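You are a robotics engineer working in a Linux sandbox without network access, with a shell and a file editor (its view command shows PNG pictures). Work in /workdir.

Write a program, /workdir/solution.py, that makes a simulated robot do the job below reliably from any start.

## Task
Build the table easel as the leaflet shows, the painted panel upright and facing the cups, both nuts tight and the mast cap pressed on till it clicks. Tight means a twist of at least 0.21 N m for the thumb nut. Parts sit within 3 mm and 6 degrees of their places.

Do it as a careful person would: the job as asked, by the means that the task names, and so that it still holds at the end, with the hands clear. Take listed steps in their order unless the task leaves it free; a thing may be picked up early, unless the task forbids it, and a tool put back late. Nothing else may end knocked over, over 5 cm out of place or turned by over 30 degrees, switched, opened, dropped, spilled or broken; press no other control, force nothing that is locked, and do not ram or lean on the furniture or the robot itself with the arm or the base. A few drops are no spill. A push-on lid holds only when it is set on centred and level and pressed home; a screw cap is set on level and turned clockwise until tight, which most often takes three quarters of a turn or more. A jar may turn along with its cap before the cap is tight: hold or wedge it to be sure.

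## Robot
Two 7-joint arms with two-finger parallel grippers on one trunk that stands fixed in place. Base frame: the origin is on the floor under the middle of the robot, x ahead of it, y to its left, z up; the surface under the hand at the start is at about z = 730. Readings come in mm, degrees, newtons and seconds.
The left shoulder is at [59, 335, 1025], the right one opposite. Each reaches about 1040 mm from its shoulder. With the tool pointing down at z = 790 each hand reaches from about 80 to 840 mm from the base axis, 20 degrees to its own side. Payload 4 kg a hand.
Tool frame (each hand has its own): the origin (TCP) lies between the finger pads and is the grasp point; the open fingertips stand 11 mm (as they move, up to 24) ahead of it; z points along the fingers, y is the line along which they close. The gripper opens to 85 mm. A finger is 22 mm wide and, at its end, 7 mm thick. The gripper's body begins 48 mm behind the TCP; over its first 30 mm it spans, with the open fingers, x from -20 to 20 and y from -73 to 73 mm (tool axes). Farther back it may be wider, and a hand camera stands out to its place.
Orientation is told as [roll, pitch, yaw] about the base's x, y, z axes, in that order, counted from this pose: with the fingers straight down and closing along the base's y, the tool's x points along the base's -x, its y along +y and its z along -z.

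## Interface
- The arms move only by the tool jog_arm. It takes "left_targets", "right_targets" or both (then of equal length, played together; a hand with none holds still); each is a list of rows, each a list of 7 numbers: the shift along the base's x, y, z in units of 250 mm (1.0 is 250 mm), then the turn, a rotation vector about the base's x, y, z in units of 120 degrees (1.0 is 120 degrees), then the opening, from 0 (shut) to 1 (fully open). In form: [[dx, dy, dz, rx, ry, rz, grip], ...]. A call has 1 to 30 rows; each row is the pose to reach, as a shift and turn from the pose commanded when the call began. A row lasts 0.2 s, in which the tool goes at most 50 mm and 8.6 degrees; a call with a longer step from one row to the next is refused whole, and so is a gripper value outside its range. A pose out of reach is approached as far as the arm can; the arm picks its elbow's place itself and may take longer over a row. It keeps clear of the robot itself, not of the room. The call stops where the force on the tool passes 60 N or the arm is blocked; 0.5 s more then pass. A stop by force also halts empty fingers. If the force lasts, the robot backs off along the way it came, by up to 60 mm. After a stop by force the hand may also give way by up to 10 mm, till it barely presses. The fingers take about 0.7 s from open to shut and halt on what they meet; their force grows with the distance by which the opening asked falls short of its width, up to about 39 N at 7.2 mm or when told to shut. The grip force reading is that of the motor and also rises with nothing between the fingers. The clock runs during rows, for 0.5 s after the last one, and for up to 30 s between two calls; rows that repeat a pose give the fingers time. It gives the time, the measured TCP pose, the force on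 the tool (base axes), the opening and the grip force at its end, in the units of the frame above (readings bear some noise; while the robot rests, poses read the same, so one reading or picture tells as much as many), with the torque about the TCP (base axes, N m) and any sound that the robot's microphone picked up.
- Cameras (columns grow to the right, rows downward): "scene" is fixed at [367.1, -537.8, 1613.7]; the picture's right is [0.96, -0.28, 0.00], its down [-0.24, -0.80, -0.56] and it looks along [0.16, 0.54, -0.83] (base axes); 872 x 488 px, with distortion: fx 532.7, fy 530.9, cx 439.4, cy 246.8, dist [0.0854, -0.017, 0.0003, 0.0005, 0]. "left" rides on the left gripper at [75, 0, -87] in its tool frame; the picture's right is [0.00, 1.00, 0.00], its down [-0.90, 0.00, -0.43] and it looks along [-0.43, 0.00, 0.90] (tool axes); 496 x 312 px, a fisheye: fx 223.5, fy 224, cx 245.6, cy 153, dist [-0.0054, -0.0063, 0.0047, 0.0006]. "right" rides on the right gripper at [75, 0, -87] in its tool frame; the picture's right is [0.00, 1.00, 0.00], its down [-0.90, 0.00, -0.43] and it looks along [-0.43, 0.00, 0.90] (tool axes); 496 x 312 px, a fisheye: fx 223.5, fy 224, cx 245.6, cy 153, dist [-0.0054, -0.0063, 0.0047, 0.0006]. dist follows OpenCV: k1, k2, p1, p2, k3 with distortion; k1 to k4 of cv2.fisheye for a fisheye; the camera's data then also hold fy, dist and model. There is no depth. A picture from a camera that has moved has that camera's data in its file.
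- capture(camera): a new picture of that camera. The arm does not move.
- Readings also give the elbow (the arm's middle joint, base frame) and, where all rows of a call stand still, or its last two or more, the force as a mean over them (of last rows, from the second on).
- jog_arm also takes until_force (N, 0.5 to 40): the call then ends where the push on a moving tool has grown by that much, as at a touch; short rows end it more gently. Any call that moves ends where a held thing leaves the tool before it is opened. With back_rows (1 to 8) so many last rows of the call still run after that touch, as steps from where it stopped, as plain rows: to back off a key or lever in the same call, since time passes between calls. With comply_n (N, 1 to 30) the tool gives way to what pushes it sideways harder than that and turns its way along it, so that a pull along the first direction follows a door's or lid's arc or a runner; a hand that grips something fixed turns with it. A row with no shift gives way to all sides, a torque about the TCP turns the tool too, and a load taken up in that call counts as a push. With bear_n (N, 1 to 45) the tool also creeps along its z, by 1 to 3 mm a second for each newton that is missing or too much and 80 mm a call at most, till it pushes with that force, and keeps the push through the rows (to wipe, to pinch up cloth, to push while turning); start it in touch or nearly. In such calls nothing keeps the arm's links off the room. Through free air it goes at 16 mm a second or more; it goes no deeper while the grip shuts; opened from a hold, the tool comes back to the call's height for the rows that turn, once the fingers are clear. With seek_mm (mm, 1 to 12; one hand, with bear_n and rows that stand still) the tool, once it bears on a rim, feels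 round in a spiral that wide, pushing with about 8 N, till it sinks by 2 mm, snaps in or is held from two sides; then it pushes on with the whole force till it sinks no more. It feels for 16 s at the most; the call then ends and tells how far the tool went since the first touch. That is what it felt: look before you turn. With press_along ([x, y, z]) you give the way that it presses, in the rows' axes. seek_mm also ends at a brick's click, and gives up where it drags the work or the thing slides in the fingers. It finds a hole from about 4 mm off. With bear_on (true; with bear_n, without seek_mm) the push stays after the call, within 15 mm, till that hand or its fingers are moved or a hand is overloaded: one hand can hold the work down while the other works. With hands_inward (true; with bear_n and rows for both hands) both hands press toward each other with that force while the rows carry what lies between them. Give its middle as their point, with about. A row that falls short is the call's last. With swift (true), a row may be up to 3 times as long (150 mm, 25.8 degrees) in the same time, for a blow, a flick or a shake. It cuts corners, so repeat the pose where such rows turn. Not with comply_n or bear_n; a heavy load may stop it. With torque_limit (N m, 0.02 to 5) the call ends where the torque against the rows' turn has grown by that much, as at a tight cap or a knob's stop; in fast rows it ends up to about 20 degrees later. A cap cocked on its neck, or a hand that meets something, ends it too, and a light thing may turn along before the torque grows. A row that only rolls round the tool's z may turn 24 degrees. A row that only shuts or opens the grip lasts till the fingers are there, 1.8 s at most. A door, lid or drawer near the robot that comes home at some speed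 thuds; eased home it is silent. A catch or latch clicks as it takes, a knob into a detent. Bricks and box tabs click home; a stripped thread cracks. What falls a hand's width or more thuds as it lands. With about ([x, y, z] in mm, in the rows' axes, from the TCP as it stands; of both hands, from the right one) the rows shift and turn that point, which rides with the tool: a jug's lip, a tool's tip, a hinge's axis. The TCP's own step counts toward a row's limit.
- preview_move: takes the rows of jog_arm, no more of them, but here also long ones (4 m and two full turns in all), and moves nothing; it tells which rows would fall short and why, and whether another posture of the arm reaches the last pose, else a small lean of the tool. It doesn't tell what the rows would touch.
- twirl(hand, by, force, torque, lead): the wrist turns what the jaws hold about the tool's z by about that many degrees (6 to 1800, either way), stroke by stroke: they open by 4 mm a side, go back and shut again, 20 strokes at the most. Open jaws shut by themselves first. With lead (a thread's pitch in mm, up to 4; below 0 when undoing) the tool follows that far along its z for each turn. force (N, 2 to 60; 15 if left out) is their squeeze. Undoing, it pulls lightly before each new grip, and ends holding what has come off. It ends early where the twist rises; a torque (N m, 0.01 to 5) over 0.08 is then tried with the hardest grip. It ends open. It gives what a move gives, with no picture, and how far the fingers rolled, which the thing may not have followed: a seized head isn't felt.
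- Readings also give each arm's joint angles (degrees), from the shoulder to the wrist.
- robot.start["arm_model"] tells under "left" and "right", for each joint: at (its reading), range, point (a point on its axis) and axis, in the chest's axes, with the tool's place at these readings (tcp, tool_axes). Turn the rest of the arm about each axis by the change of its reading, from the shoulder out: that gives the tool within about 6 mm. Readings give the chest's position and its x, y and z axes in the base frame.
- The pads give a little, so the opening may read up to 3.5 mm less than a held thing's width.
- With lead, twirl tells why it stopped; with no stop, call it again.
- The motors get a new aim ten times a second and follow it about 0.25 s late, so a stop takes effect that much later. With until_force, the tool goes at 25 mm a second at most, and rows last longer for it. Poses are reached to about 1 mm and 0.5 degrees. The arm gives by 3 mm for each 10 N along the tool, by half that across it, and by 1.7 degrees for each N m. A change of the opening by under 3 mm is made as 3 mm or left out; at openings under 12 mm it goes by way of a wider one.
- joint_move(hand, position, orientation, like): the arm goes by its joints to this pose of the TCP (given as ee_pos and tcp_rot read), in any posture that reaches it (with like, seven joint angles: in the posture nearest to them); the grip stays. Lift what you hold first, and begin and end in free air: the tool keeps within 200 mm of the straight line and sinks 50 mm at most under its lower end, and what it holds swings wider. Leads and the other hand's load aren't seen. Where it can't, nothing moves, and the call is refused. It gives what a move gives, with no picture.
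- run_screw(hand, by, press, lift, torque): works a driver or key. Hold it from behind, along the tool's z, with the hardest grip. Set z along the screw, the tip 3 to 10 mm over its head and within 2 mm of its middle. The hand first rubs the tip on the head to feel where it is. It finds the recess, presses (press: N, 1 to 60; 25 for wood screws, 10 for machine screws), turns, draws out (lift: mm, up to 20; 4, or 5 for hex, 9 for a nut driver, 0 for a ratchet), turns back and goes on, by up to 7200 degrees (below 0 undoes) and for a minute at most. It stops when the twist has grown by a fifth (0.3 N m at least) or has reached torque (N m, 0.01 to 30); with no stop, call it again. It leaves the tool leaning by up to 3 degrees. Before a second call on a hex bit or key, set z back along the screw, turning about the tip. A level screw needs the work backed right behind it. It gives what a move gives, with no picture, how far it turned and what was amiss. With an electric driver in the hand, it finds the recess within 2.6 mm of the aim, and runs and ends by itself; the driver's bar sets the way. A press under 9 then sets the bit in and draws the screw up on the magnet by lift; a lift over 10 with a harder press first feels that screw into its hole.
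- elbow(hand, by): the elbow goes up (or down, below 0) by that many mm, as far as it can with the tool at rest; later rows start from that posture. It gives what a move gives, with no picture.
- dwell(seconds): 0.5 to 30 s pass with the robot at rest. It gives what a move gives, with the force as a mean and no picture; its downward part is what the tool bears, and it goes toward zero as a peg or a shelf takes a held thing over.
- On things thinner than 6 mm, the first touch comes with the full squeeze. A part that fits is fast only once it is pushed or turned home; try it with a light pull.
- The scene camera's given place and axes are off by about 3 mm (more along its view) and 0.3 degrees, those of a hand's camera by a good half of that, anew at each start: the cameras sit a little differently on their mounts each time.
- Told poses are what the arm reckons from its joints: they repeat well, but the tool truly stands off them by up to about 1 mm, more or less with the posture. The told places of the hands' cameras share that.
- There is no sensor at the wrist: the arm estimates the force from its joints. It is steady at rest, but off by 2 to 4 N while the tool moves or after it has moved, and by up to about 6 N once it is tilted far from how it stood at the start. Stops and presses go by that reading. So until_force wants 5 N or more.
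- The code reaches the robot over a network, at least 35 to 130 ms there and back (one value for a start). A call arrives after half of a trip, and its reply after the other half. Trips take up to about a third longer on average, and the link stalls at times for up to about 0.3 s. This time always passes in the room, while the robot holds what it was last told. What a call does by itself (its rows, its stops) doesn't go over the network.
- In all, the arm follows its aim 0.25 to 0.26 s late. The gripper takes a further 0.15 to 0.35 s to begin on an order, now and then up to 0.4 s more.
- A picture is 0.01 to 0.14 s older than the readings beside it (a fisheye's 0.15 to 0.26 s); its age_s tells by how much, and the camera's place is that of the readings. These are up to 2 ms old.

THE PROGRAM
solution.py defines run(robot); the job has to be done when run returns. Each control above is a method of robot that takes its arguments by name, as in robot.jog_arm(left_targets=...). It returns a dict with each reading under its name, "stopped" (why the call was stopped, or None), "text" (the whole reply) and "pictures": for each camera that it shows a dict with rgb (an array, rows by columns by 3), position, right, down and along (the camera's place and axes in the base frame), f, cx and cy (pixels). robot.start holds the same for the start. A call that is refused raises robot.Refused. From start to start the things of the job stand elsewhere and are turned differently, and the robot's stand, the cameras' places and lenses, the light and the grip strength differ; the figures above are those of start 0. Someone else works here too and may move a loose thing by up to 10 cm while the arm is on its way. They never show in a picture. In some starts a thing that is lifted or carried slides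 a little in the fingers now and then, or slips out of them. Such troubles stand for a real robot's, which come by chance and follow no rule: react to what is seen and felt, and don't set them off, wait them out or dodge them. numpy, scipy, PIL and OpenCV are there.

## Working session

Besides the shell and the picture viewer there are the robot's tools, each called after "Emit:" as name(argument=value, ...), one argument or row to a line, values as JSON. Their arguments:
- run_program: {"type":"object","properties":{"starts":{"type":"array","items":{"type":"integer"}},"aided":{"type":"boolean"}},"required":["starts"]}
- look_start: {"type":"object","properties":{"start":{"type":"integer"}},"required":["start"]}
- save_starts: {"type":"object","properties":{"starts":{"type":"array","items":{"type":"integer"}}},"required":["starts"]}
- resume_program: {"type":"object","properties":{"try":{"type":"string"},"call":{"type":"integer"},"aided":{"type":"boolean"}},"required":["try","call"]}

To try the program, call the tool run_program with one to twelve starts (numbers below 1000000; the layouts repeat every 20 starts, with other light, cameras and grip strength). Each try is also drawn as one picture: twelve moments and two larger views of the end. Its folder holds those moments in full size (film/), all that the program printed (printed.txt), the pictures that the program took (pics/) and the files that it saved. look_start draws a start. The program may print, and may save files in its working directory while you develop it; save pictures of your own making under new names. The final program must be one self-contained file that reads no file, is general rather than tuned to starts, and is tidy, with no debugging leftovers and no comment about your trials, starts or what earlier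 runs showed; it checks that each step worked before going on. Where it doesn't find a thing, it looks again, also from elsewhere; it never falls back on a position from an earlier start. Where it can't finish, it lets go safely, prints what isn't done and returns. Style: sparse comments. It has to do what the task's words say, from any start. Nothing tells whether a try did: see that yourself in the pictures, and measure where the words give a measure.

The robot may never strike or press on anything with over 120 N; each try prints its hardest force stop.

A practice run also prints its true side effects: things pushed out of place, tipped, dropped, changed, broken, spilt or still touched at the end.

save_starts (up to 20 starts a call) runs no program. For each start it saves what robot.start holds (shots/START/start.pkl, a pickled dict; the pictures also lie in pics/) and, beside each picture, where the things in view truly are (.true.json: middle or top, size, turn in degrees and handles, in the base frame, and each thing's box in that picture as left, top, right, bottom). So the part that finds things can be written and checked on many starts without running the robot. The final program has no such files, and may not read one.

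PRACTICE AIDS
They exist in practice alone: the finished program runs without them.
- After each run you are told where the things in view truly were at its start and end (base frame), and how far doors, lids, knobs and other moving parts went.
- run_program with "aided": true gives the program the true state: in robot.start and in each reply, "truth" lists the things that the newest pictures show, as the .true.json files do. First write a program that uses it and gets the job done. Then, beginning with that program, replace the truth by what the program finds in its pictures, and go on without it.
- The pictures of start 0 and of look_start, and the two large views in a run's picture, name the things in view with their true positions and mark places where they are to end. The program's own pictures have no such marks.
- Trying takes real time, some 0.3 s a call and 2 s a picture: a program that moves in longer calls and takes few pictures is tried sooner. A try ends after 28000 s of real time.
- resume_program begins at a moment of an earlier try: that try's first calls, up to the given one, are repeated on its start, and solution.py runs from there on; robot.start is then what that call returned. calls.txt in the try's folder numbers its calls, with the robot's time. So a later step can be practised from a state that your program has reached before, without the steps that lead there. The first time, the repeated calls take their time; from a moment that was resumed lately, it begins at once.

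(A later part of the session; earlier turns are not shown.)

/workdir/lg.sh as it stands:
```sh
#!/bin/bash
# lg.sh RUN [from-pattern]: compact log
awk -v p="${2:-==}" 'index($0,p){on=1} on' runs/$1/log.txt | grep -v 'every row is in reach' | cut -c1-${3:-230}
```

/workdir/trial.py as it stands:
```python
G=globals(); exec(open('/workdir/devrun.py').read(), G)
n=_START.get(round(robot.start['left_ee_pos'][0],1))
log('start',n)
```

```bash
cd /workdir && f(){ ./lg.sh $1 "$2" 235 | awk 'NR>1 && /^==/{exit} {print}' | sed 's/  */ /g; s/\[ /[/g' | grep -v "^plan\|^==\|^ grip\|unwound"; }; echo C; f 024_start29 "('rail', 0" | head -24; echo D; f 024_start34 "('upright', -1" | tail -n +3| head -22; echo E; f 024_start2 "('rail', 0" | tail -n +3| head -14
```

```text
C
299 take #[55] rail m0.80 e[-2. -0.7 0.7] t0/0 [-2. -0.8 -0.2 -0. 0.1 0.1]
309 sight #[57] rail m0.40 e[-0.9 2.3 3.3] t0/1 upright m0.00 e[-1.6 0.6 0. ] t0/0 upright m0.00 e[-1.7 0.6 -0. ] t0/0 hold [1. -0. 0.9 -0. 0. -0.1] site [-1.1 0.5 0. 0. 0. 0.1]
 slip? 0.80 0.53 [-0.1 -1.1 -2. -0.2 -0. -0. ]
311 sight #[58] rail m0.41 e[-0.9 1.7 3.5] t0/1 upright m0.00 e[-1.3 0.4 0. ] t0/0 upright m0.27 e[-1.1 -0.2 -0. ] t0/0 hold [0. -0. -0. 0. -0.2 -0. ] site [0.6 -0.7 -0. 0. 0. -0.2]
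 caught -3.4 [-0.7 -0.3 0.1]
 caught -3.5 [-0.6 -0.5 -0.7]
 slip? 0.83 0.59 [-0. -1.3 -2.2 0.4 -0.1 -0.1]
319 sight #[59] rail m0.45 e[-0.3 2.1 3.1] t1/1 upright m0.00 e[-1.2 0.4 0. ] t0/0 upright m0.30 e[-0.8 -0.3 -0. ] t0/0 hold [0. 0.1 -0. 0. -0.3 -0.1] site [0.2 -0.1 -0. 0. 0. -0.1]
 miss [0.78 -0.11 0.73 -0.37 -0.47 0.05]
 caught -3.3 [-0.9 -0.6 -0.8]
 miss [1.52 -0.06 0.63 -0.07 -0.48 0.05]
 caught -3.2 [0. -0.4 -1.5]
 miss [-1.13 -0.15 0.93 0.04 0.12 -0.05]
 caught -3.4 [-0.2 -1.3 0. ]
 slip? 0.80 0.57 [-0.1 -1.4 -2.1 0.5 -0.1 -0.2]
331 sight #[60] rail m0.51 e[-0.9 2.3 3.1] t0/0 upright m0.00 e[-1.2 0.8 0. ] t0/0 upright m0.33 e[-1.1 -0. -0. ] t0/0 hold [0. 0. -0.1 -0. 0.3 -0.1] site [-0.1 0.3 -0. 0. 0. 0.1]
 home True left 3.3 off [1.1 1.2 0. ] [-0.8 -0.3 -0.2] [0.06 -0.07 0.09]
 home False left 3.4 off [1.3 1.2 0. ] [-2.4 0.4 5.3] [-0.01 -0.18 0.05]
342 done #[61] rail m0.67 e[-1.6 0.7 -0. ] t0/0 [0.4 -0.5 0. -0. 0. -0.1]
D
76 stage #[17] upright m0.80 e[-0.3 -0.6 0.9] t90/90
84 inspect #[18] upright m0.90 e[0.1 -0.1 -0.5] t90/90
86 take #[19] upright m0.86 e[0.2 0.4 -0.5] t89/90 [0.1 0.5 0. -1. -1. 0. ]
96 sight #[21] upright m0.85 e[0.2 -0.4 -0. ] t0/1 base m0.77 hold [0.3 -0.2 -0.3 0. 0.3 -0.1] site [-0.5 0.4 0.1 0. 0. 0. ]
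97 sight #[22] upright m0.80 e[-0.1 0.1 -0.3] t0/1 base m0.79 hold [-0. 0.1 0.6 0. -0.4 0.1] site [-0.3 0.3 0. -0. 0. -0. ]
 home True left 19.4 off [0.2 0.3 0. ] [-2. 1.9 1.4] [-0.25 -0.45 -0.28]
 miss [0.24 -0.06 2.36 0.16 0.01 0.1 ]
 home True left 19.4 off [-0.2 -0.4 -0. ] [-2. 2.9 1.9] [-0.22 -0.25 -0.21]
109 sight #[23] upright m0.71 e[0.6 0.2 0.6] t1/3 base m0.86 hold [0.4 0.1 -1.8 -0.1 1.2 0.1] site [-0.1 0. -0. -0. -0. 0. ]
 miss [-0.14 0.14 2.71 -0.21 0.17 0.13]
 caught -0.0 [-1.2 2.5 2.6]
 home True left 20.1 off [-0.1 -0.1 -0. ] [-0.9 4. 2.1] [-0.17 -0.04 -0.32]
 miss [0.25 0.34 3.31 0.22 -0.43 -0.38]
 home True left 20.0 off [0.6 0.6 0. ] [-1.2 3.7 1. ] [-0.17 -0.34 -0.25]
125 sight #[24] upright m0.69 e[0.8 0.4 -0.2] t1/2 base m0.84 hold [0.3 0. -0.8 0. 0.6 0. ] site [-0.2 -0.1 -0. -0. -0. -0. ]
 miss [-0.09 -0.27 3.04 -0.29 -0.02 0.26]
 caught -0.0 [-0.9 2.2 2.3]
 home True left 19.9 off [0. 1.7 0. ] [-2.5 2.8 2.5] [-0.33 -0.14 -0.15]
 miss [0.34 0.49 3.04 0.04 0.08 -0.12]
 home True left 19.9 off [-1. -1.1 -0. ] [-1.7 3.7 1.3] [-0.24 -0.37 -0.35]
141 sight #[25] upright m0.64 e[0.4 0.5 0.4] t1/3 base m0.82 hold [0.3 0. -0.6 0. 0.4 -0. ] site [0.1 0. 0. -0. -0. 0. ]
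 miss [-0.63 -0.34 2.89 0.06 0.01 -0.06]
E
324 take #[54] rail m0.79 e[0.3 -0.1 -0.2] t30/30 [-0.1 -0.2 0. 1.1 -0. -0. ]
334 stage #[56] rail m0.64 e[0.3 -1.5 -2. ] t0/1
340 inspect #[57] rail m0.90 e[0.1 0. -0. ] t0/0
342 take #[58] rail m0.89 e[0.1 -0.4 -0. ] t0/0 [-0. -0.4 0. -0. 0. -0. ]
350 sight #[60] rail m0.76 e[0. -0.8 0.6] t0/0 upright m0.00 e[0.8 -0.7 -0. ] t0/0 upright m0.00 e[1. -0.7 0. ] t0/0 hold [-0.3 0.1 -0.2 -0. -0.2 -0.2] site [-0.1 -0.1 -0. 0. 0. 0.1]
352 sight #[61] rail m0.60 e[0.4 0.7 2.8] t0/0 upright m0.00 e[0.5 -0.7 -0. ] t0/0 upright m0.50 e[0.7 -0.9 0. ] t0/0 hold [1.2 -0.1 1. -0. 0. 0.1] site [-0.4 -0.2 0. 0. 0. 0.1]
 caught -2.6 [-0.8 1.3 0.8]
 caught -2.5 [-0.7 1.4 0.1]
360 sight #[62] rail m0.61 e[0.1 0.4 2.6] t0/0 upright m0.00 e[0.4 -0.3 -0. ] t0/0 upright m0.39 e[0.8 -0.6 -0. ] t0/0 hold [0. 0. 0. -0. 0. 0.] site [0. 0.4 -0. 0. 0. -0.1]
 home False left 2.8 off [1.5 -0. 0. ] [-0.6 3.5 6.7] [-0.46 0.29 0. ]
 home False left 2.8 off [1.3 0.1 0. ] [-0.6 3.3 6.7] [-0.45 0.28 0.01]
370 done #[63] rail m0.79 e[0.2 -0.6 0.1] t0/0 [0.6 -1.1 0.1 -0.1 -0. 0. ]
```

```bash
cd /workdir && ls && wc -l src/*.py
```

```text
__pycache__
all10.sh
all13.sh
anom.sh
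base.py
build.sh
dev.py
devrun.py
ed.py
ex1.py
ex2.py
ex3.py
exhelp.py
exp_corner.py
exp_nut.py
kin.py
lg.sh
log.txt
mont.py
nv.py
pics
rect.py
runs
shots
show.sh
showall.sh
solution.py
src
start0
t1.py
t10.py
t11.py
t12.py
t13.py
t14.py
t15.py
t2.py
t20.py
t21.py
t22.py
t23.py
t24.py
t25.py
t26.py
t27.py
t28.py
t29.py
t3.py
t30.py
t31.py
t32.py
t33.py
t34.py
t35.py
t4.py
t40.py
t41.py
t42.py
t43.py
t44.py
t45.py
t46.py
t5.py
t6.py
t7.py
t8.py
t9.py
tmp
trial.py
truth.py
   107 src/a_geom.py
   188 src/b_shape.py
    71 src/c_parts.py
   267 src/d_view.py
   300 src/e_find.py
   190 src/f_arm.py
   201 src/g_plan.py
   332 src/h_rig.py
   893 src/i_job.py
  2549 total
```

```bash
cd /workdir && cat src/i_job.py
```

```text
# ---------------------------------------------------------------- building

# The leaflet's steps: a part, and on which side of the easel it goes.
STEPS = [(kind, side) for kind, sides in (
    ('upright', SIDES), ('peg', SIDES), ('ledge', [0]), ('rail', [0]), ('washer', SIDES), ('nut', SIDES), ('mast', [0]),
    ('peg', [0]), ('panel', [0]), ('clamp', [0]), ('cap', [0]), ('cup', SIDES)) for side in sides]
SEARCH = [np.zeros(3)] + [n * r for r, k in ((.7, 4), (1.4, 6), (2.2, 9)) for n in circle(k)[np.argsort(np.arange(k) % 3, kind='stable')]]
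PECKS = (0, .6, -.6, 1.2, -1.2, .3, -.3, .9, -.9, 1.7, -1.7)
# The thread's pitch, the height of a tight nut on its post, and more turning than it takes to get there.
PITCH, SEAT, RUN = 1.2, 172., 2900.
TWIST = .25
# Sharp-edged fits go in corner first: the corner, the tilt, where it starts beside its place and how far past that it is drawn.
CORNERS = {
    'ledge': ((-10.5, 0, 0), (0, -15, 0), (-2, 2.5, 0), (2, 0, 0)),
    'mast': ((-4.2, 7.7, -21), (-10, -14, 0), (2, -2.5, 0), (-2.5, 1.2, 0)),
    'clamp': ((-7.5, 11.5, 0), (-8, -10, 0), (-1.5, 1.5, 0), (2.5, -1.2, 0)),
    'cup': ((-19, 0, 4), (0, -8, 0), (2.2, 0, 0), (-.4, 0, 0)),
}
# How deep that corner is when the tilted part rests on the rim.
DIPS = {'ledge': 5.4, 'mast': 1.8, 'clamp': 2.3}


class Misfit(Exception):
    """A part does not go in, or its place is not to be seen."""


class Site:
    """Where a part first meets its place (entry), where it is let go (handed), where it ends, and what guides it.

    Over the last `lead` mm before its entry it is already between other parts.
    """

    def __init__(self, kind, entry, final, guides, lead=0., rest=0.):
        self.kind, self.entry, self.final, self.guides, self.lead = kind, entry, final, guides, lead
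        self.way = unit(final[:3, 3] - entry[:3, 3])
        self.handed = shifted(final, -self.way * rest)
        self.corner, self.tilt, self.aside, self.past = np.array(CORNERS.get(kind, np.zeros((4, 3)))) @ entry[:3, :3].T
        self.track = [self.before(lead + (12 if rest else 22)), self.before(3), self.before(-16 if kind == 'ledge' else -4), self.handed]
        if kind == 'panel':
            self.track.insert(0, shifted(self.track[0], entry[:3, 0] * -45))

    def before(self, distance, aside=0.):
        # The ledge keeps what tilt its play allows, which spares the arm's reach.
        tilts = ((-100, -85, -18, -10, -6, -3.5), (0, .07, .07, .25, .45, 1)) if self.kind == 'ledge' else ((-3.5, -2), (0, 1))
        T = turned(self.entry, self.tilt * np.interp(distance, *tilts), self.entry[:3, 3] + self.corner)
        return shifted(T, aside - self.way * distance)

    def depth(self, T):
        """How far a part's leading corner has gone in."""
        return self.way @ (place(T, self.corner @ self.entry[:3, :3]) - self.entry[:3, 3] - self.corner)

    def short(self, thing):
        """How far a held part still has to go."""
        return self.way @ (self.handed[:3, 3] - thing.T[:3, 3])


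class Builder(Rig):
    def site(self, kind, side):
        def on(thing, at, depth, R=LEVEL, **more):
            final = thing.T @ pose(at, R)
            return Site(kind, final @ pose(Z * depth), final, [thing], **more)

        def across(height):
            a, b = (place(post.T, Z * height) for post in posts)
            return pose((a + b) / 2, swing(Y, (b - a) * [1, 1, 0]))

        posts = [self.fitted.get(('upright', s)) for s in SIDES]
        post, ledge, rail, mast = (self.fitted.get(key) for key in (('upright', side), ('ledge', 0), ('rail', 0), ('mast', 0)))
        if kind == 'upright':
            return on(self.base, (0, side * POST, 0), 20)
        if kind == 'peg':
            return on(post, (-10, 0, 32), -30, LYING) if side else on(rail, (13, 0, 13.2), -30, LYING.T, rest=14)
        if kind == 'ledge':
            return Site(kind, across(146), across(35.5), posts, 38)
        if kind == 'rail':
            return Site(kind, across(184), across(146), posts)
        if kind in ('washer', 'nut'):
            return Site(kind, *[pose(place(post.T, Z * z)) for z in (184, 171 if kind == 'washer' else 179)], [post])
        if kind == 'mast':
            return on(rail, (0, 0, 22), 21)
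        if kind == 'panel':
            return on(ledge, (-21.5, 0, 10), 10, lead=10)
        if kind == 'clamp':
            return on(mast, (0, 0, 28), 28, lead=9)
        if kind == 'cap':
            return on(mast, (0, 0, 56), 9)
        # A cup's bottom has play; only its wall, which begins higher up, fits closely.
        return on(self.base, (-80, side * 36, -8), 4, lead=4)

    def loose(self, kind):
        return [t for t in self.things if t.kind == kind and t not in self.fitted.values()]

    # ------------------------------------------------------------ keeping track

    def follow_easel(self, views, guides=()):
        """Brings the easel, and then the parts that are to guide the next one, in line with the pictures. False if it is not there."""
        parts = [self.base, *self.fitted.values()]
        poses, level = [part.T for part in parts], shifted(self.base.T, Z * (MAT + 26 - self.base.T[2, 3]))
        update(self.base, views, self.things, doubt((.7, .7, .3), (.01, .01, .2)), doubt((4., 4., .3), (.01, .01, 2.)), level, parts[1:])
        if not self.shown(parts, views[-1:]):
            for part, T in zip(parts, poses):
                part.T = T
            return False
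        for thing in guides:
            R, step = thing.T[:3, :3], next((k for k, t in self.fitted.items() if t is thing), None)
            if thing.kind == 'upright':
                foot = R @ (-Z * 10 - thing.shape.middle)
                update(thing, views, self.things, doubt((.4, .4, .15), (.3, .3, 1.), R, foot),
                       doubt((.6, .6, .15), (1.2, 1.2, 1.5), R, foot), self.site(*step).final)
            elif thing.kind == 'panel':
                self.follow_lean(thing, views, self.things)
            elif step:
                update(thing, views, self.things, doubt((.8, .8, .25), (.25, .25, .4)), doubt((2.5, 2.5, .4), (.7, .7, 1.)))
        return True

    def shown(self, things, views):
        """False if the pictures should show the things well and do not."""
        shown = due = 0
        for thing in things:
            fit, others = Thing(thing.kind, thing.T), [t for t in self.things if t is not thing]
            refine(fit, views, others, (3, 2, 1.5), doubt(.7, .5))
            shown, due = support(fit, views, others) + (shown, due)
        log('   shown', things[0].kind, round(shown), round(due)) if shown < .5 * due else None  # dev
        return shown > .44 * due - 15

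    def review(self):
        """Looks the easel over from two sides, and finds it again if it has been moved."""
        parts, views = [self.base, *self.fitted.values()], []
        for _ in range(2):
            views += filter(None, [self.vantage(place(self.base.T, [-30, 0, 60]), 300, views)])
        if views and not self.follow_easel(views, parts[1:]):
            others = [t for t in self.things if t not in parts]
            x, y, _ = self.base.middle
            found = landmark(Chart(views, (x - 260, x + 260), (y - 300, y + 300), others, 5.), 'base', others, np.arange(-60, 61, 3.))
            change = found.T @ inv(self.base.T) if found else np.eye(4)
            for part in parts:
                part.T = squared(change @ part.T)
            self.follow_easel(views, parts[1:])
        self.note('review', views, parts)  # dev
        return views

    def follow_lean(self, panel, views, others):
        """Measures how the panel leans on its foot, and where it stands if the pictures show its face."""
        foot, (normal, across, _) = panel.T[:3, 3], panel.T[:3, :3].T
        facing = abs(unit(views[-1].T[:3, 3] - panel.middle) @ normal) > .45
        near, far = (doubt((d, d * (1 + 2 * facing), .4), (.3, lean, .7), panel.T[:3, :3], foot - panel.middle)
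                     for d, lean in ((.7, 1.), (1.5, 5.)))
        jumps = [turned(righted(panel.T), across * a) for a in (-5, -2.5, 0, 2.5, 5)]
        update(panel, views, others, near, far, jumps=jumps + [shifted(panel.T, across * 4 * s) for s in SIDES if facing])

    def face(self, panel):
        """Measures the easel with a picture of the panel's painted side, and gives that picture."""
        side = unit(-panel.T[:3, 0] - Y * .25 * sum(arm.side for arm in self.arms if arm.thing))
        view = self.vantage(panel.middle - Z * 30, 290, side=side)
        return view if view and self.follow_easel([view], [self.fitted['ledge', 0]]) else None

    def watch(self, arm):
        """The hand that holds the panel sees only its edge, so the other one looks how it hangs."""
        panel, R = arm.thing, arm.at[:3, :3]
        view = self.face(panel)
        if view:
            pinch = place(arm.at, Z * 15)
            near, far = (doubt((d, 1., d), (.3, turn, .3), R, pinch - panel.middle) for d, turn in ((1.5, 1.), (4., 7.)))
            jumps = [turned(panel.T, R[:, 1] * a, pinch) for a in (-16, -8, -4, 4, 8, 16)]
            was = panel.T  # dev
            if update(panel, [view], self.things, near, far, jumps=jumps):
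                slide = offset(inv(arm.at) @ panel.T, arm.hold, place(inv(panel.T), pinch)) * [1, 0, 1, 0, 1, 0]
                arm.hold = arm.seat = nudged(arm.hold, slide, Z * 15)
            self.note('watch', [view], [panel, self.fitted['ledge', 0]], offset(panel.T, was, panel.shape.middle).round(1))  # dev
        self.park(self.other(arm))

    def follow_load(self, arm, view, slide=3.):
        """Measures how the part sits in the fingers."""
        thing, R = arm.thing, arm.at[:3, :3]
        pinch = place(arm.at, Z * (tip(arm.plan.grip.width) - 6))
        # The hand's own camera cannot tell how a peg or a washer tilts.
        tilt = 1. if thing.kind in ('peg', 'washer') else 7.
        near = doubt((.5, .2, .5), (.3, .6, .3), R, pinch - thing.middle)
        far = doubt((slide, .2, slide), (.4, tilt, .5), R, pinch - thing.middle)
        jumps = [turned(thing.T, R[:, 1] * a, pinch) for a in (-18, -8, 8, 18) if tilt > 1]
        jumps += [shifted(thing.T, R @ n * 5) for n in (X, -X, Z, -Z) if slide > 1]
        old, hold = arm.glimpse

        def credible(T):
            stayed, moved = (resemblance(thing.kind, old, old.tool @ hold, view, P) for P in (arm.at @ hold, T))
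            log('   slip? %.2f %.2f' % (stayed, moved), offset(T, arm.at @ hold, thing.shape.middle).round(1))  # dev
            return stayed < max(.3, moved) and thing.kind != 'washer'

        slipped = update(thing, [view], self.things, near, far, arm.at @ arm.seat, jumps=jumps, credible=credible)
        arm.hold = inv(arm.at) @ thing.T
        arm.glimpse = view, arm.hold
        if slipped:
            arm.seat = arm.hold

    # ------------------------------------------------------------ taking and letting go

    def confirm(self, thing, view):
        """Makes sure that a thing is still there, and measures its place once more."""
        seen, others = Thing(thing.kind, thing.T), [t for t in self.things if t is not thing]
        tilt = .3 if levelled(thing, others) else 2.
        if thing.kind == 'panel':
            self.follow_lean(seen, [view], others)
        else:
            update(seen, [view], others, doubt((1., 1., .4), (tilt, tilt, 1.5)), doubt((4., 4., .4), (tilt, tilt, 6.)))
        if support(seen, [view], others)[1] > 40 and merit(seen, [view], others) < .33:
            self.note('not there', [view], [thing])  # dev
            raise Astray
        was = thing.T  # dev
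        thing.T = seen.T
        self.note('take', [view], [thing], offset(thing.T, was, thing.shape.middle).round(1))  # dev

    def seize(self, thing, way):
        arm, grip = way.arm, way.grip
        self.use(arm)
        arm.grip = way.gapes[0]
        tool = thing.T @ way.taken
        self.reach(arm, backed(tool), [tool, lifted(arm, thing, tool)])
        self.confirm(thing, self.look(arm))
        if thing.kind == 'panel':
            thing.T = righted(thing.T, .2)
        tool = thing.T @ way.taken
        self.move(arm, backed(tool, 22))
        if self.feel(arm, tool) and gap(arm.at, tool)[0] > 2.5:
            log('   blocked', gap(arm.at, tool), arm.force)  # dev
            self.move(arm, backed(tool))
            raise Astray
        self.jaws(arm, max(grip.width - 4, 0) if thing.kind == 'cup' else 0)
        log('   grip', arm.opening, grip.width, offset(arm.at, tool, np.zeros(3)))  # dev
        if not max(grip.width - 4, arm.grip + 1.5) < arm.opening < grip.width + 2.5:
            self.jaws(arm, way.gapes[0])
            self.move(arm, backed(tool))
            raise Astray
        # The fingers centre a part and square it up, but leave it as it was along the pads.
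        miss = offset(inv(tool) @ arm.at, np.eye(4), np.zeros(3)) * [1, 0, 1, 0, 1, 0]
        arm.thing, arm.plan, arm.hold = thing, way, inv(way.given @ pose(miss[:3], rot(miss[3:])))
        arm.seat, arm.source, arm.glimpse = arm.hold, arm.at @ arm.hold, (self.look(arm), arm.hold)

    def take(self, thing, way):
        arm = way.arm
        self.seize(thing, way)
        if thing.kind == 'panel':
            self.move(arm, freed(thing, arm.aim))
        self.jog({arm: between(arm.aim, lifted(arm, thing, arm.aim), 6 if thing.kind == 'panel' else 16)})

    def let_go(self, arm, then=None):
        thing, arm.thing = arm.thing, None
        thing.views = []
        self.jaws(arm, arm.plan.gapes[1])
        if then:
            then(arm, thing)
        self.jog({arm: between(arm.aim, withdrawn(arm, arm.aim))})

    def escape(self, arm):
        """Opens the hand and backs it out into free air."""
        room, arm.thing = self.room(arm), None
        self.jaws(arm, arm.plan.gapes[1])
        out = -arm.aim[:3, 2]
        ways = [out, unit(out + Z), Z, unit(Z - X), -X]
        way = next((w for w in ways if room.admits(self.balls(arm), [shifted(arm.aim, w * d) for d in (15, 30, 50)], -1)), out)
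        self.feel(arm, arm.within_reach(shifted(arm.aim, way * 50), REACH, 262), 15, 8)

    def set_down(self, arm, final):
        thing = arm.thing
        self.reach(arm, shifted(final, Z * 35) @ inv(arm.hold), [final @ inv(arm.hold)])
        view = self.look(arm)
        self.follow_load(arm, view)
        self.note('stage', [view], [thing])  # dev
        self.bring(arm, shifted(final, Z * 8))
        self.feel(arm, shifted(final, -Z * .5) @ inv(arm.hold), 6, 2)
        thing.T = final
        self.let_go(arm)

    def put_back(self, arm):
        arm.plan.gapes = arm.plan.gapes[::-1]
        self.set_down(arm, arm.source)

    def clutter(self, thing):
        return Solids.join(t.shape.bulk.moved(t.T) for t in self.things if t not in (thing, self.mat))

    def stages(self, thing):
        """Poses on free spots of the mat in which a part may be easier to take, the likelier ones first."""
        spots = place(self.mat.T, grid((-135, 136), (-390, 391), 15, 0.).reshape(-1, 3))
< truncated lines 285-602 >
...f.press, choose)

    def finish(self, arm, step):
        thing, kind = arm.thing, step[0]
        if kind == 'nut':
            self.turn(arm, thing, 90)
        if kind == 'cap' and 'snap' not in self.heard:
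            self.feel(arm, shifted(arm.aim, -Z * 7), 10, 1.5)
            log('   pushed', self.site(*step).short(thing), arm.force)  # dev
        try:
            self.let_go(arm, self.shove if step == ('peg', 0) else None)
        finally:
            thing.T = shifted(self.site(*step).final, -Z * 3 * (kind == 'washer'))
            self.fitted[step] = thing
        view = self.look(arm)
        was = thing.T  # dev
        self.follow_easel([view], [thing])
        self.note('done', [view], [thing], offset(thing.T, was, thing.shape.middle).round(1))  # dev
        if not self.present(thing, view):
            del self.fitted[step]
            thing.fallen = True
            raise Astray
        # A cup that has stuck aslant on the rim is set in anew.
        if kind == 'cup' and gap(thing.T, self.site(*step).final)[0] > 2.2 and step not in self.redone:
            log('   redo', gap(thing.T, self.site(*step).final))  # dev
            self.redone.add(step)
            del self.fitted[step]
            self.inspect(thing, 2)

    def present(self, thing, view):
        """Whether a picture, or one of two more from elsewhere, shows a fitted part in its place."""
        views = [view]
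        while merit(thing, views[-1:], self.things) < .25:
            view = len(views) < 3 and self.vantage(thing.middle, 120 + thing.shape.radius, views)
            if not view:
                return len(views) < 2
            views.append(view)
            self.follow_easel([view], [thing])
            self.note('again', [view], [thing])  # dev
        return True

    def shove(self, arm, peg):
        """Pushes the started rear peg home with the side of the shut fingers."""
        site, room = self.site('peg', 0), Room([peg])
        back = next(d for d in np.arange(0, 40, .5) if room.admits(hand_balls(3), [shifted(arm.aim, -site.way * d)], .5))
        touch = shifted(arm.aim, -site.way * back)
        self.move(arm, shifted(touch, -site.way * 3))
        self.jaws(arm, 3)
        stopped = self.feel(arm, shifted(touch, site.way * (site.way @ (site.final[:3, 3] - peg.T[:3, 3]) + 9)), 8, 2)
        log('   shoved', back, stopped, gap(touch, arm.at), arm.force)  # dev
        self.move(arm, shifted(arm.aim, -site.way * 10))

    def overhead(self, point, lean, yaws):
        """The arms, the nearer first, with tool axes that lean so far toward the shoulder over a point."""
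        for arm in sorted(self.arms, key=lambda a: norm(a.shoulder - point)):
            inward = unit((arm.shoulder - point) * [1, 1, 0])
            axes = [rot(cross(Z, inward) * lean) @ swing(-X, inward) @ rot(Z * yaw) @ DOWN for yaw in yaws]
            if arm.stretch(pose(point + Z * 20, axes[0])) < REACH:
                yield from ((arm, R) for R in axes)

    def press(self, cap):
        """Presses the cap home with the fingertips."""
        top = place(cap.T, Z * sum(cap.shape.dome))
        for arm, R in itertools.chain(*(self.overhead(top + Z * 15, lean, (0, 180)) for lean in range(0, 36, 7))):
            tool = pose(top - R[:, 2] * tip(3), R)
            self.use(arm)
            if self.travel(arm, shifted(tool, Z * 30), [tool]):
                break
        else:
            raise Failed('the cap is out of reach')
        self.jaws(arm, 3)
        for force in (15, 28, 40):
            self.move(arm, shifted(tool, Z * 10))
            self.feel(arm, shifted(tool, -Z * 20), force, 2.5)
            log('   pressed', arm.at[2, 3] - tool[2, 3], arm.force)  # dev
            if 'snap' in self.heard:
                break
        self.move(arm, arm.within_reach(shifted(tool, Z * 40)))
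        self.note('pressed', [self.look(arm)], [cap])  # dev
        if 'snap' not in self.heard:
            self.faults.append('the cap has not clicked')
        return True

    def true_up(self, panel):
        """Sets the panel plumb and into the middle of its groove, where the clamp's weight then keeps it."""
        for tries_left in (2, 1, 0):
            view = self.face(panel)
            if view:
                self.follow_lean(panel, [view], self.things)
            final = self.site('panel', 0).final
            miss = panel.middle - place(final, panel.shape.middle)
            self.note('faced', [view] * bool(view), [panel, self.fitted['ledge', 0]], miss)  # dev
            if norm(miss) < 1.8 or not tries_left or not self.nudge(panel, final[:3, 1] @ miss):
                break
        if norm(miss) > 3:
            self.faults.append('the panel stands askew')

    def nudge(self, panel, aside):
        """Pinches the clamped panel, which stands so far aside, and leads it to its place. Tells whether it could."""
        final, room = self.site('panel', 0).final, self.room(None, panel)
        options = [(strain(arm, final @ grip.T) + grip.cost, arm, grip) for arm in self.arms for grip in grips('panel')]
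        for cost, arm, grip in sorted(options, key=lambda option: option[0]):
            tool = final @ grip.T
            if cost < np.inf and room.admits(hand_balls(22), [backed(tool, d) for d in range(0, 60, 10)], 4):
                self.use(arm)
                arm.grip = 22
                if self.travel(arm, backed(tool), [tool]):
                    break
        else:
            return False
        self.follow_easel([self.look(arm)])
        final = self.site('panel', 0).final
        tool = shifted(final, final[:3, 1] * aside) @ grip.T
        self.move(arm, backed(tool, 22))
        if not self.feel(arm, tool) or gap(arm.at, tool)[0] < 2.5:
            self.jaws(arm, 0)
            self.move(arm, final @ grip.T, touching=True)
            # That has tipped the mast back a little, so the top comes forward again.
            final = turned(final, final[:3, 1] * -.8)
            self.move(arm, final @ grip.T, touching=True)
            log('   nudged', arm.name, arm.opening, arm.force, arm.moment)  # dev
            self.jaws(arm, 22)
            panel.T = final
        self.jog({arm: between(arm.aim, withdrawn(arm, arm.aim))})
        return True

    # ------------------------------------------------------------ the nuts

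    def stroke(self, arm, q, tool, nut, degrees):
        """The poses of a turn about the nut's axis, as far as the arm can follow them, and the last posture."""
        upright = angle(tool[:3, 2], -Z) < 1
        axis, about = (-tool[:3, 2], tool[:3, 3]) if upright else (Z, nut.middle)
        n = int(np.ceil(abs(degrees) / (23 if upright else 8)))
        poses = [shifted(turned(tool, axis * a, about), Z * PITCH * a / 360) for a in np.arange(1, n + 1) * -degrees / n]
        room, balls = self.room(arm, nut), hand_balls(38)
        postures = arm.follow(q, list(itertools.takewhile(lambda T: arm.stretch(T) < REACH - 2 and room.admits(balls, [T]), poses)))
        postures = list(itertools.takewhile(lambda p: arm.slack(p) > min(7, arm.slack(q) - .5), postures))
        return poses[:len(postures)], postures[-1] if postures else q

    def turn(self, arm, nut, degrees, torque=.3):
        """Turns the held nut clockwise. Tells how far it went and whether it stopped at the torque."""
        poses = self.stroke(arm, arm.q, arm.aim, nut, degrees)[0]
        if not poses:
            return 0., False
        steps = [arm.aim] + poses
        before = arm.moment  # dev
        stopped = self.jog({arm: poses}, True, torque_limit=torque)
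        k = min(range(len(steps)), key=lambda i: gap(steps[i], arm.at)[1])
        went = k * gap(*steps[:2])[1]
        log('   turn %.0f of %.0f' % (went, len(poses) * gap(*steps[:2])[1]), bool(stopped), before, arm.moment, arm.force, arm.at[:3, 3], arm.opening)  # dev
        return went, bool(stopped)

    def wrench(self, nut):
        """The arm, its first pose and the length of the longest strokes with which it can turn a nut."""
        for lean, sweep in ((0, 300), (0, 200), (7, 160), (7, 120), (14, 120), (14, 90), (21, 90), (21, 60), (28, 60)):
            for arm, R in self.overhead(nut.middle, lean, (0, 180) if lean else range(0, 360, 20)):
                tool = turned(pose(place(nut.T, Z * 8.5) - R[:, 2] * (tip(27) - 4), R), Z * sweep / 2, nut.middle)
                q = arm.route(arm.q, arm.aim, backed(tool, 25), hand_balls(38), self.room(arm, nut), [tool])[1]
                if q is not None and len(self.stroke(arm, q, tool, nut, sweep)[0]) * (8 if lean else 23) >= sweep:
                    log('   wrench', arm.name, lean, sweep)  # dev
                    return arm, tool, sweep
        raise Failed('a nut is out of reach')

    def tighten(self, nut, post):
        """Runs a nut down stroke by stroke, and goes on till the hardest grip turns it no farther."""
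        self.use(min(self.arms, key=lambda a: norm(a.shoulder - nut.middle)))
        arm, first, sweep = self.wrench(nut)
        self.use(arm)
        arm.grip, total, stops = 38, 0., 0
        self.reach(arm, backed(first, 25))
        self.feel(arm, first)
        for _ in range(70):
            self.jaws(arm, 0)
            went, stopped = self.turn(arm, nut, sweep)
            total, stops = total + went, stops + 1 if stopped and went < 100 else 0
            sink = min(PITCH * went / 360, nut.T[2, 3] - post.T[2, 3] - SEAT)
            nut.T, first = shifted(nut.T, -Z * sink), shifted(first, -Z * sink)
            self.jaws(arm, 38)
            back = self.stroke(arm, arm.q, arm.aim, nut, -went)[0]
            self.jog({arm: [shifted(T, Z * (first[2, 3] - T[2, 3])) for T in back] + [first]})
            if total > RUN or stops > 1 and total > RUN / 2:
                break
        nut.T = shifted(nut.T, Z * (post.T[2, 3] + SEAT - nut.T[2, 3]))
        if not self.snug(arm, nut, sweep):
            self.faults.append('a nut was not felt to be tight')
        self.jog({arm: between(arm.aim, withdrawn(arm, arm.aim))})
        self.note('tight', [self.look(arm)], [nut], total)  # dev
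        return True

    def snug(self, arm, nut, sweep):
        """Gives a nut its last twist. Tells whether that was felt."""
        if angle(arm.aim[:3, 2], -Z) < 1:
            self.jog({arm: self.stroke(arm, arm.q, arm.aim, nut, sweep / 2)[0] or [arm.aim]})
            for _ in range(4):
                reply = self.robot.twirl(hand=arm.name, by=120, force=60, torque=TWIST)
                self.read(reply)
                arm.aim = arm.at
                log('   twirl', [l for l in reply['text'].split('\n') if l.startswith(('fingers', 'strokes', 'stopped'))])  # dev
                if 'twist' in (reply['stopped'] or ''):
                    self.jaws(arm, 38)
                    return True
            self.jaws(arm, 38)
            return False
        first, felt = arm.aim, 0
        for _ in range(8):
            self.jaws(arm, 0)
            went, stopped = self.turn(arm, nut, min(sweep, 64), TWIST)
            self.jaws(arm, 38)
            self.jog({arm: self.stroke(arm, arm.q, arm.aim, nut, -went)[0] + [first]})
            felt += stopped
            if felt > 2:
                return True
        return False

    def draw_near(self):
        """Draws a base that stands at the end of the arms' reach a little closer, by its two recesses."""
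        base, way = self.base, -self.base.T[:3, 0]
        if all(min(arm.stretch(pose(place(base.T, [0, s * POST, 200]), DOWN)) for arm in self.arms) < REACH for s in SIDES):
            return
        room, hull = Room([t for t in self.things if t not in (self.mat, base)]), place(base.T, base.shape.hull + Z * 9)
        shift = max(itertools.takewhile(lambda d: not d or not room.touches(hull + way * d, np.full(len(hull), 8.)), range(0, 41, 5)))
        hook = pose((-80, 0, tip(65) - 5), DOWN)
        arm = min(self.arms, key=lambda a: a.stretch(base.T @ hook))
        self.use(arm)
        arm.grip = 65
        if shift > 10 and self.travel(arm, backed(base.T @ hook), [base.T @ hook]):
            self.follow_easel([self.look(arm)])
            tool = base.T @ hook
            self.move(arm, backed(tool, 15))
            if not self.feel(arm, tool):
                self.feel(arm, shifted(tool, way * (shift + 9)), 20)
                base.T = shifted(base.T, way * max(way @ (arm.at[:3, 3] - tool[:3, 3]) - 9, 0))
                self.move(arm, shifted(arm.aim, -way * 5))
            self.move(arm, backed(arm.aim))
            self.review()

    def prepare(self):
        """Fetches the parts that would be hard to reach behind the finished easel."""
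        for thing in list(self.things):
            x, y, _ = place(inv(self.base.T), thing.middle)
            if thing.kind in KIT and x > 40 and abs(y) < 190:
                with contextlib.suppress(Failed):
                    self.persist(self.restage, lambda: thing)

    def build(self):
        self.survey()
        for thing in self.things:
            thing.views = self.views
        self.note('survey', self.views[2:], [])  # dev
        self.views = []
        self.prepare()
        self.draw_near()
        for step in STEPS:
            if step[0] in SKIP or step in SKIP: continue  # dev
            self.fit(step)
            self.views = []
        self.true_up(self.fitted['panel', 0])
        views = self.review()
        for thing in self.fitted.values():
            if not self.shown([thing], views) and not self.present(thing, views[-1]):
                self.faults.append(f'the {thing.kind} is not seen in its place')

    def leave(self):
        """Puts down what is still held and takes the hands away."""
        for arm in self.arms if self.mat else ():
            for action in (self.put_back, self.escape):
                with contextlib.suppress(Failed, Astray, self.robot.Refused):
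                    if arm.thing:
                        action(arm)
            with contextlib.suppress(Failed, self.robot.Refused):
                self.park(arm)


def describe(way, start, final):  # dev
    def one(T): return '(z%s x%s s%.0f)' % (T[:3, 2].round(1), T[:3, 0].round(1), way.arm.stretch(T))  # dev
    return ' '.join([way.arm.name, 'w%g' % way.grip.width, str(way.grip.spot), 'c%.1f' % way.grip.cost, one(start @ way.taken), one(final @ way.given), str(way.gapes)])  # dev
# dev
# dev
SKIP = ()  # dev
def run(robot):
    exec(open('/workdir/trial.py').read(), globals(), dict(robot=robot))  # dev
    builder = Builder(robot)
    try:
        builder.build()
    except Exception as reason:
        log('EXC', __import__('traceback').format_exc())  # dev
        left = dict.fromkeys(kind for kind, side in STEPS if (kind, side) not in builder.fitted)
        builder.faults.append(f'{reason}; still to fit: {", ".join(left) or "nothing"}')
    builder.leave()
    log('END', builder.reply['t'], builder.faults)  # dev
    for fault in builder.faults:
        print('Not done:', fault)
```

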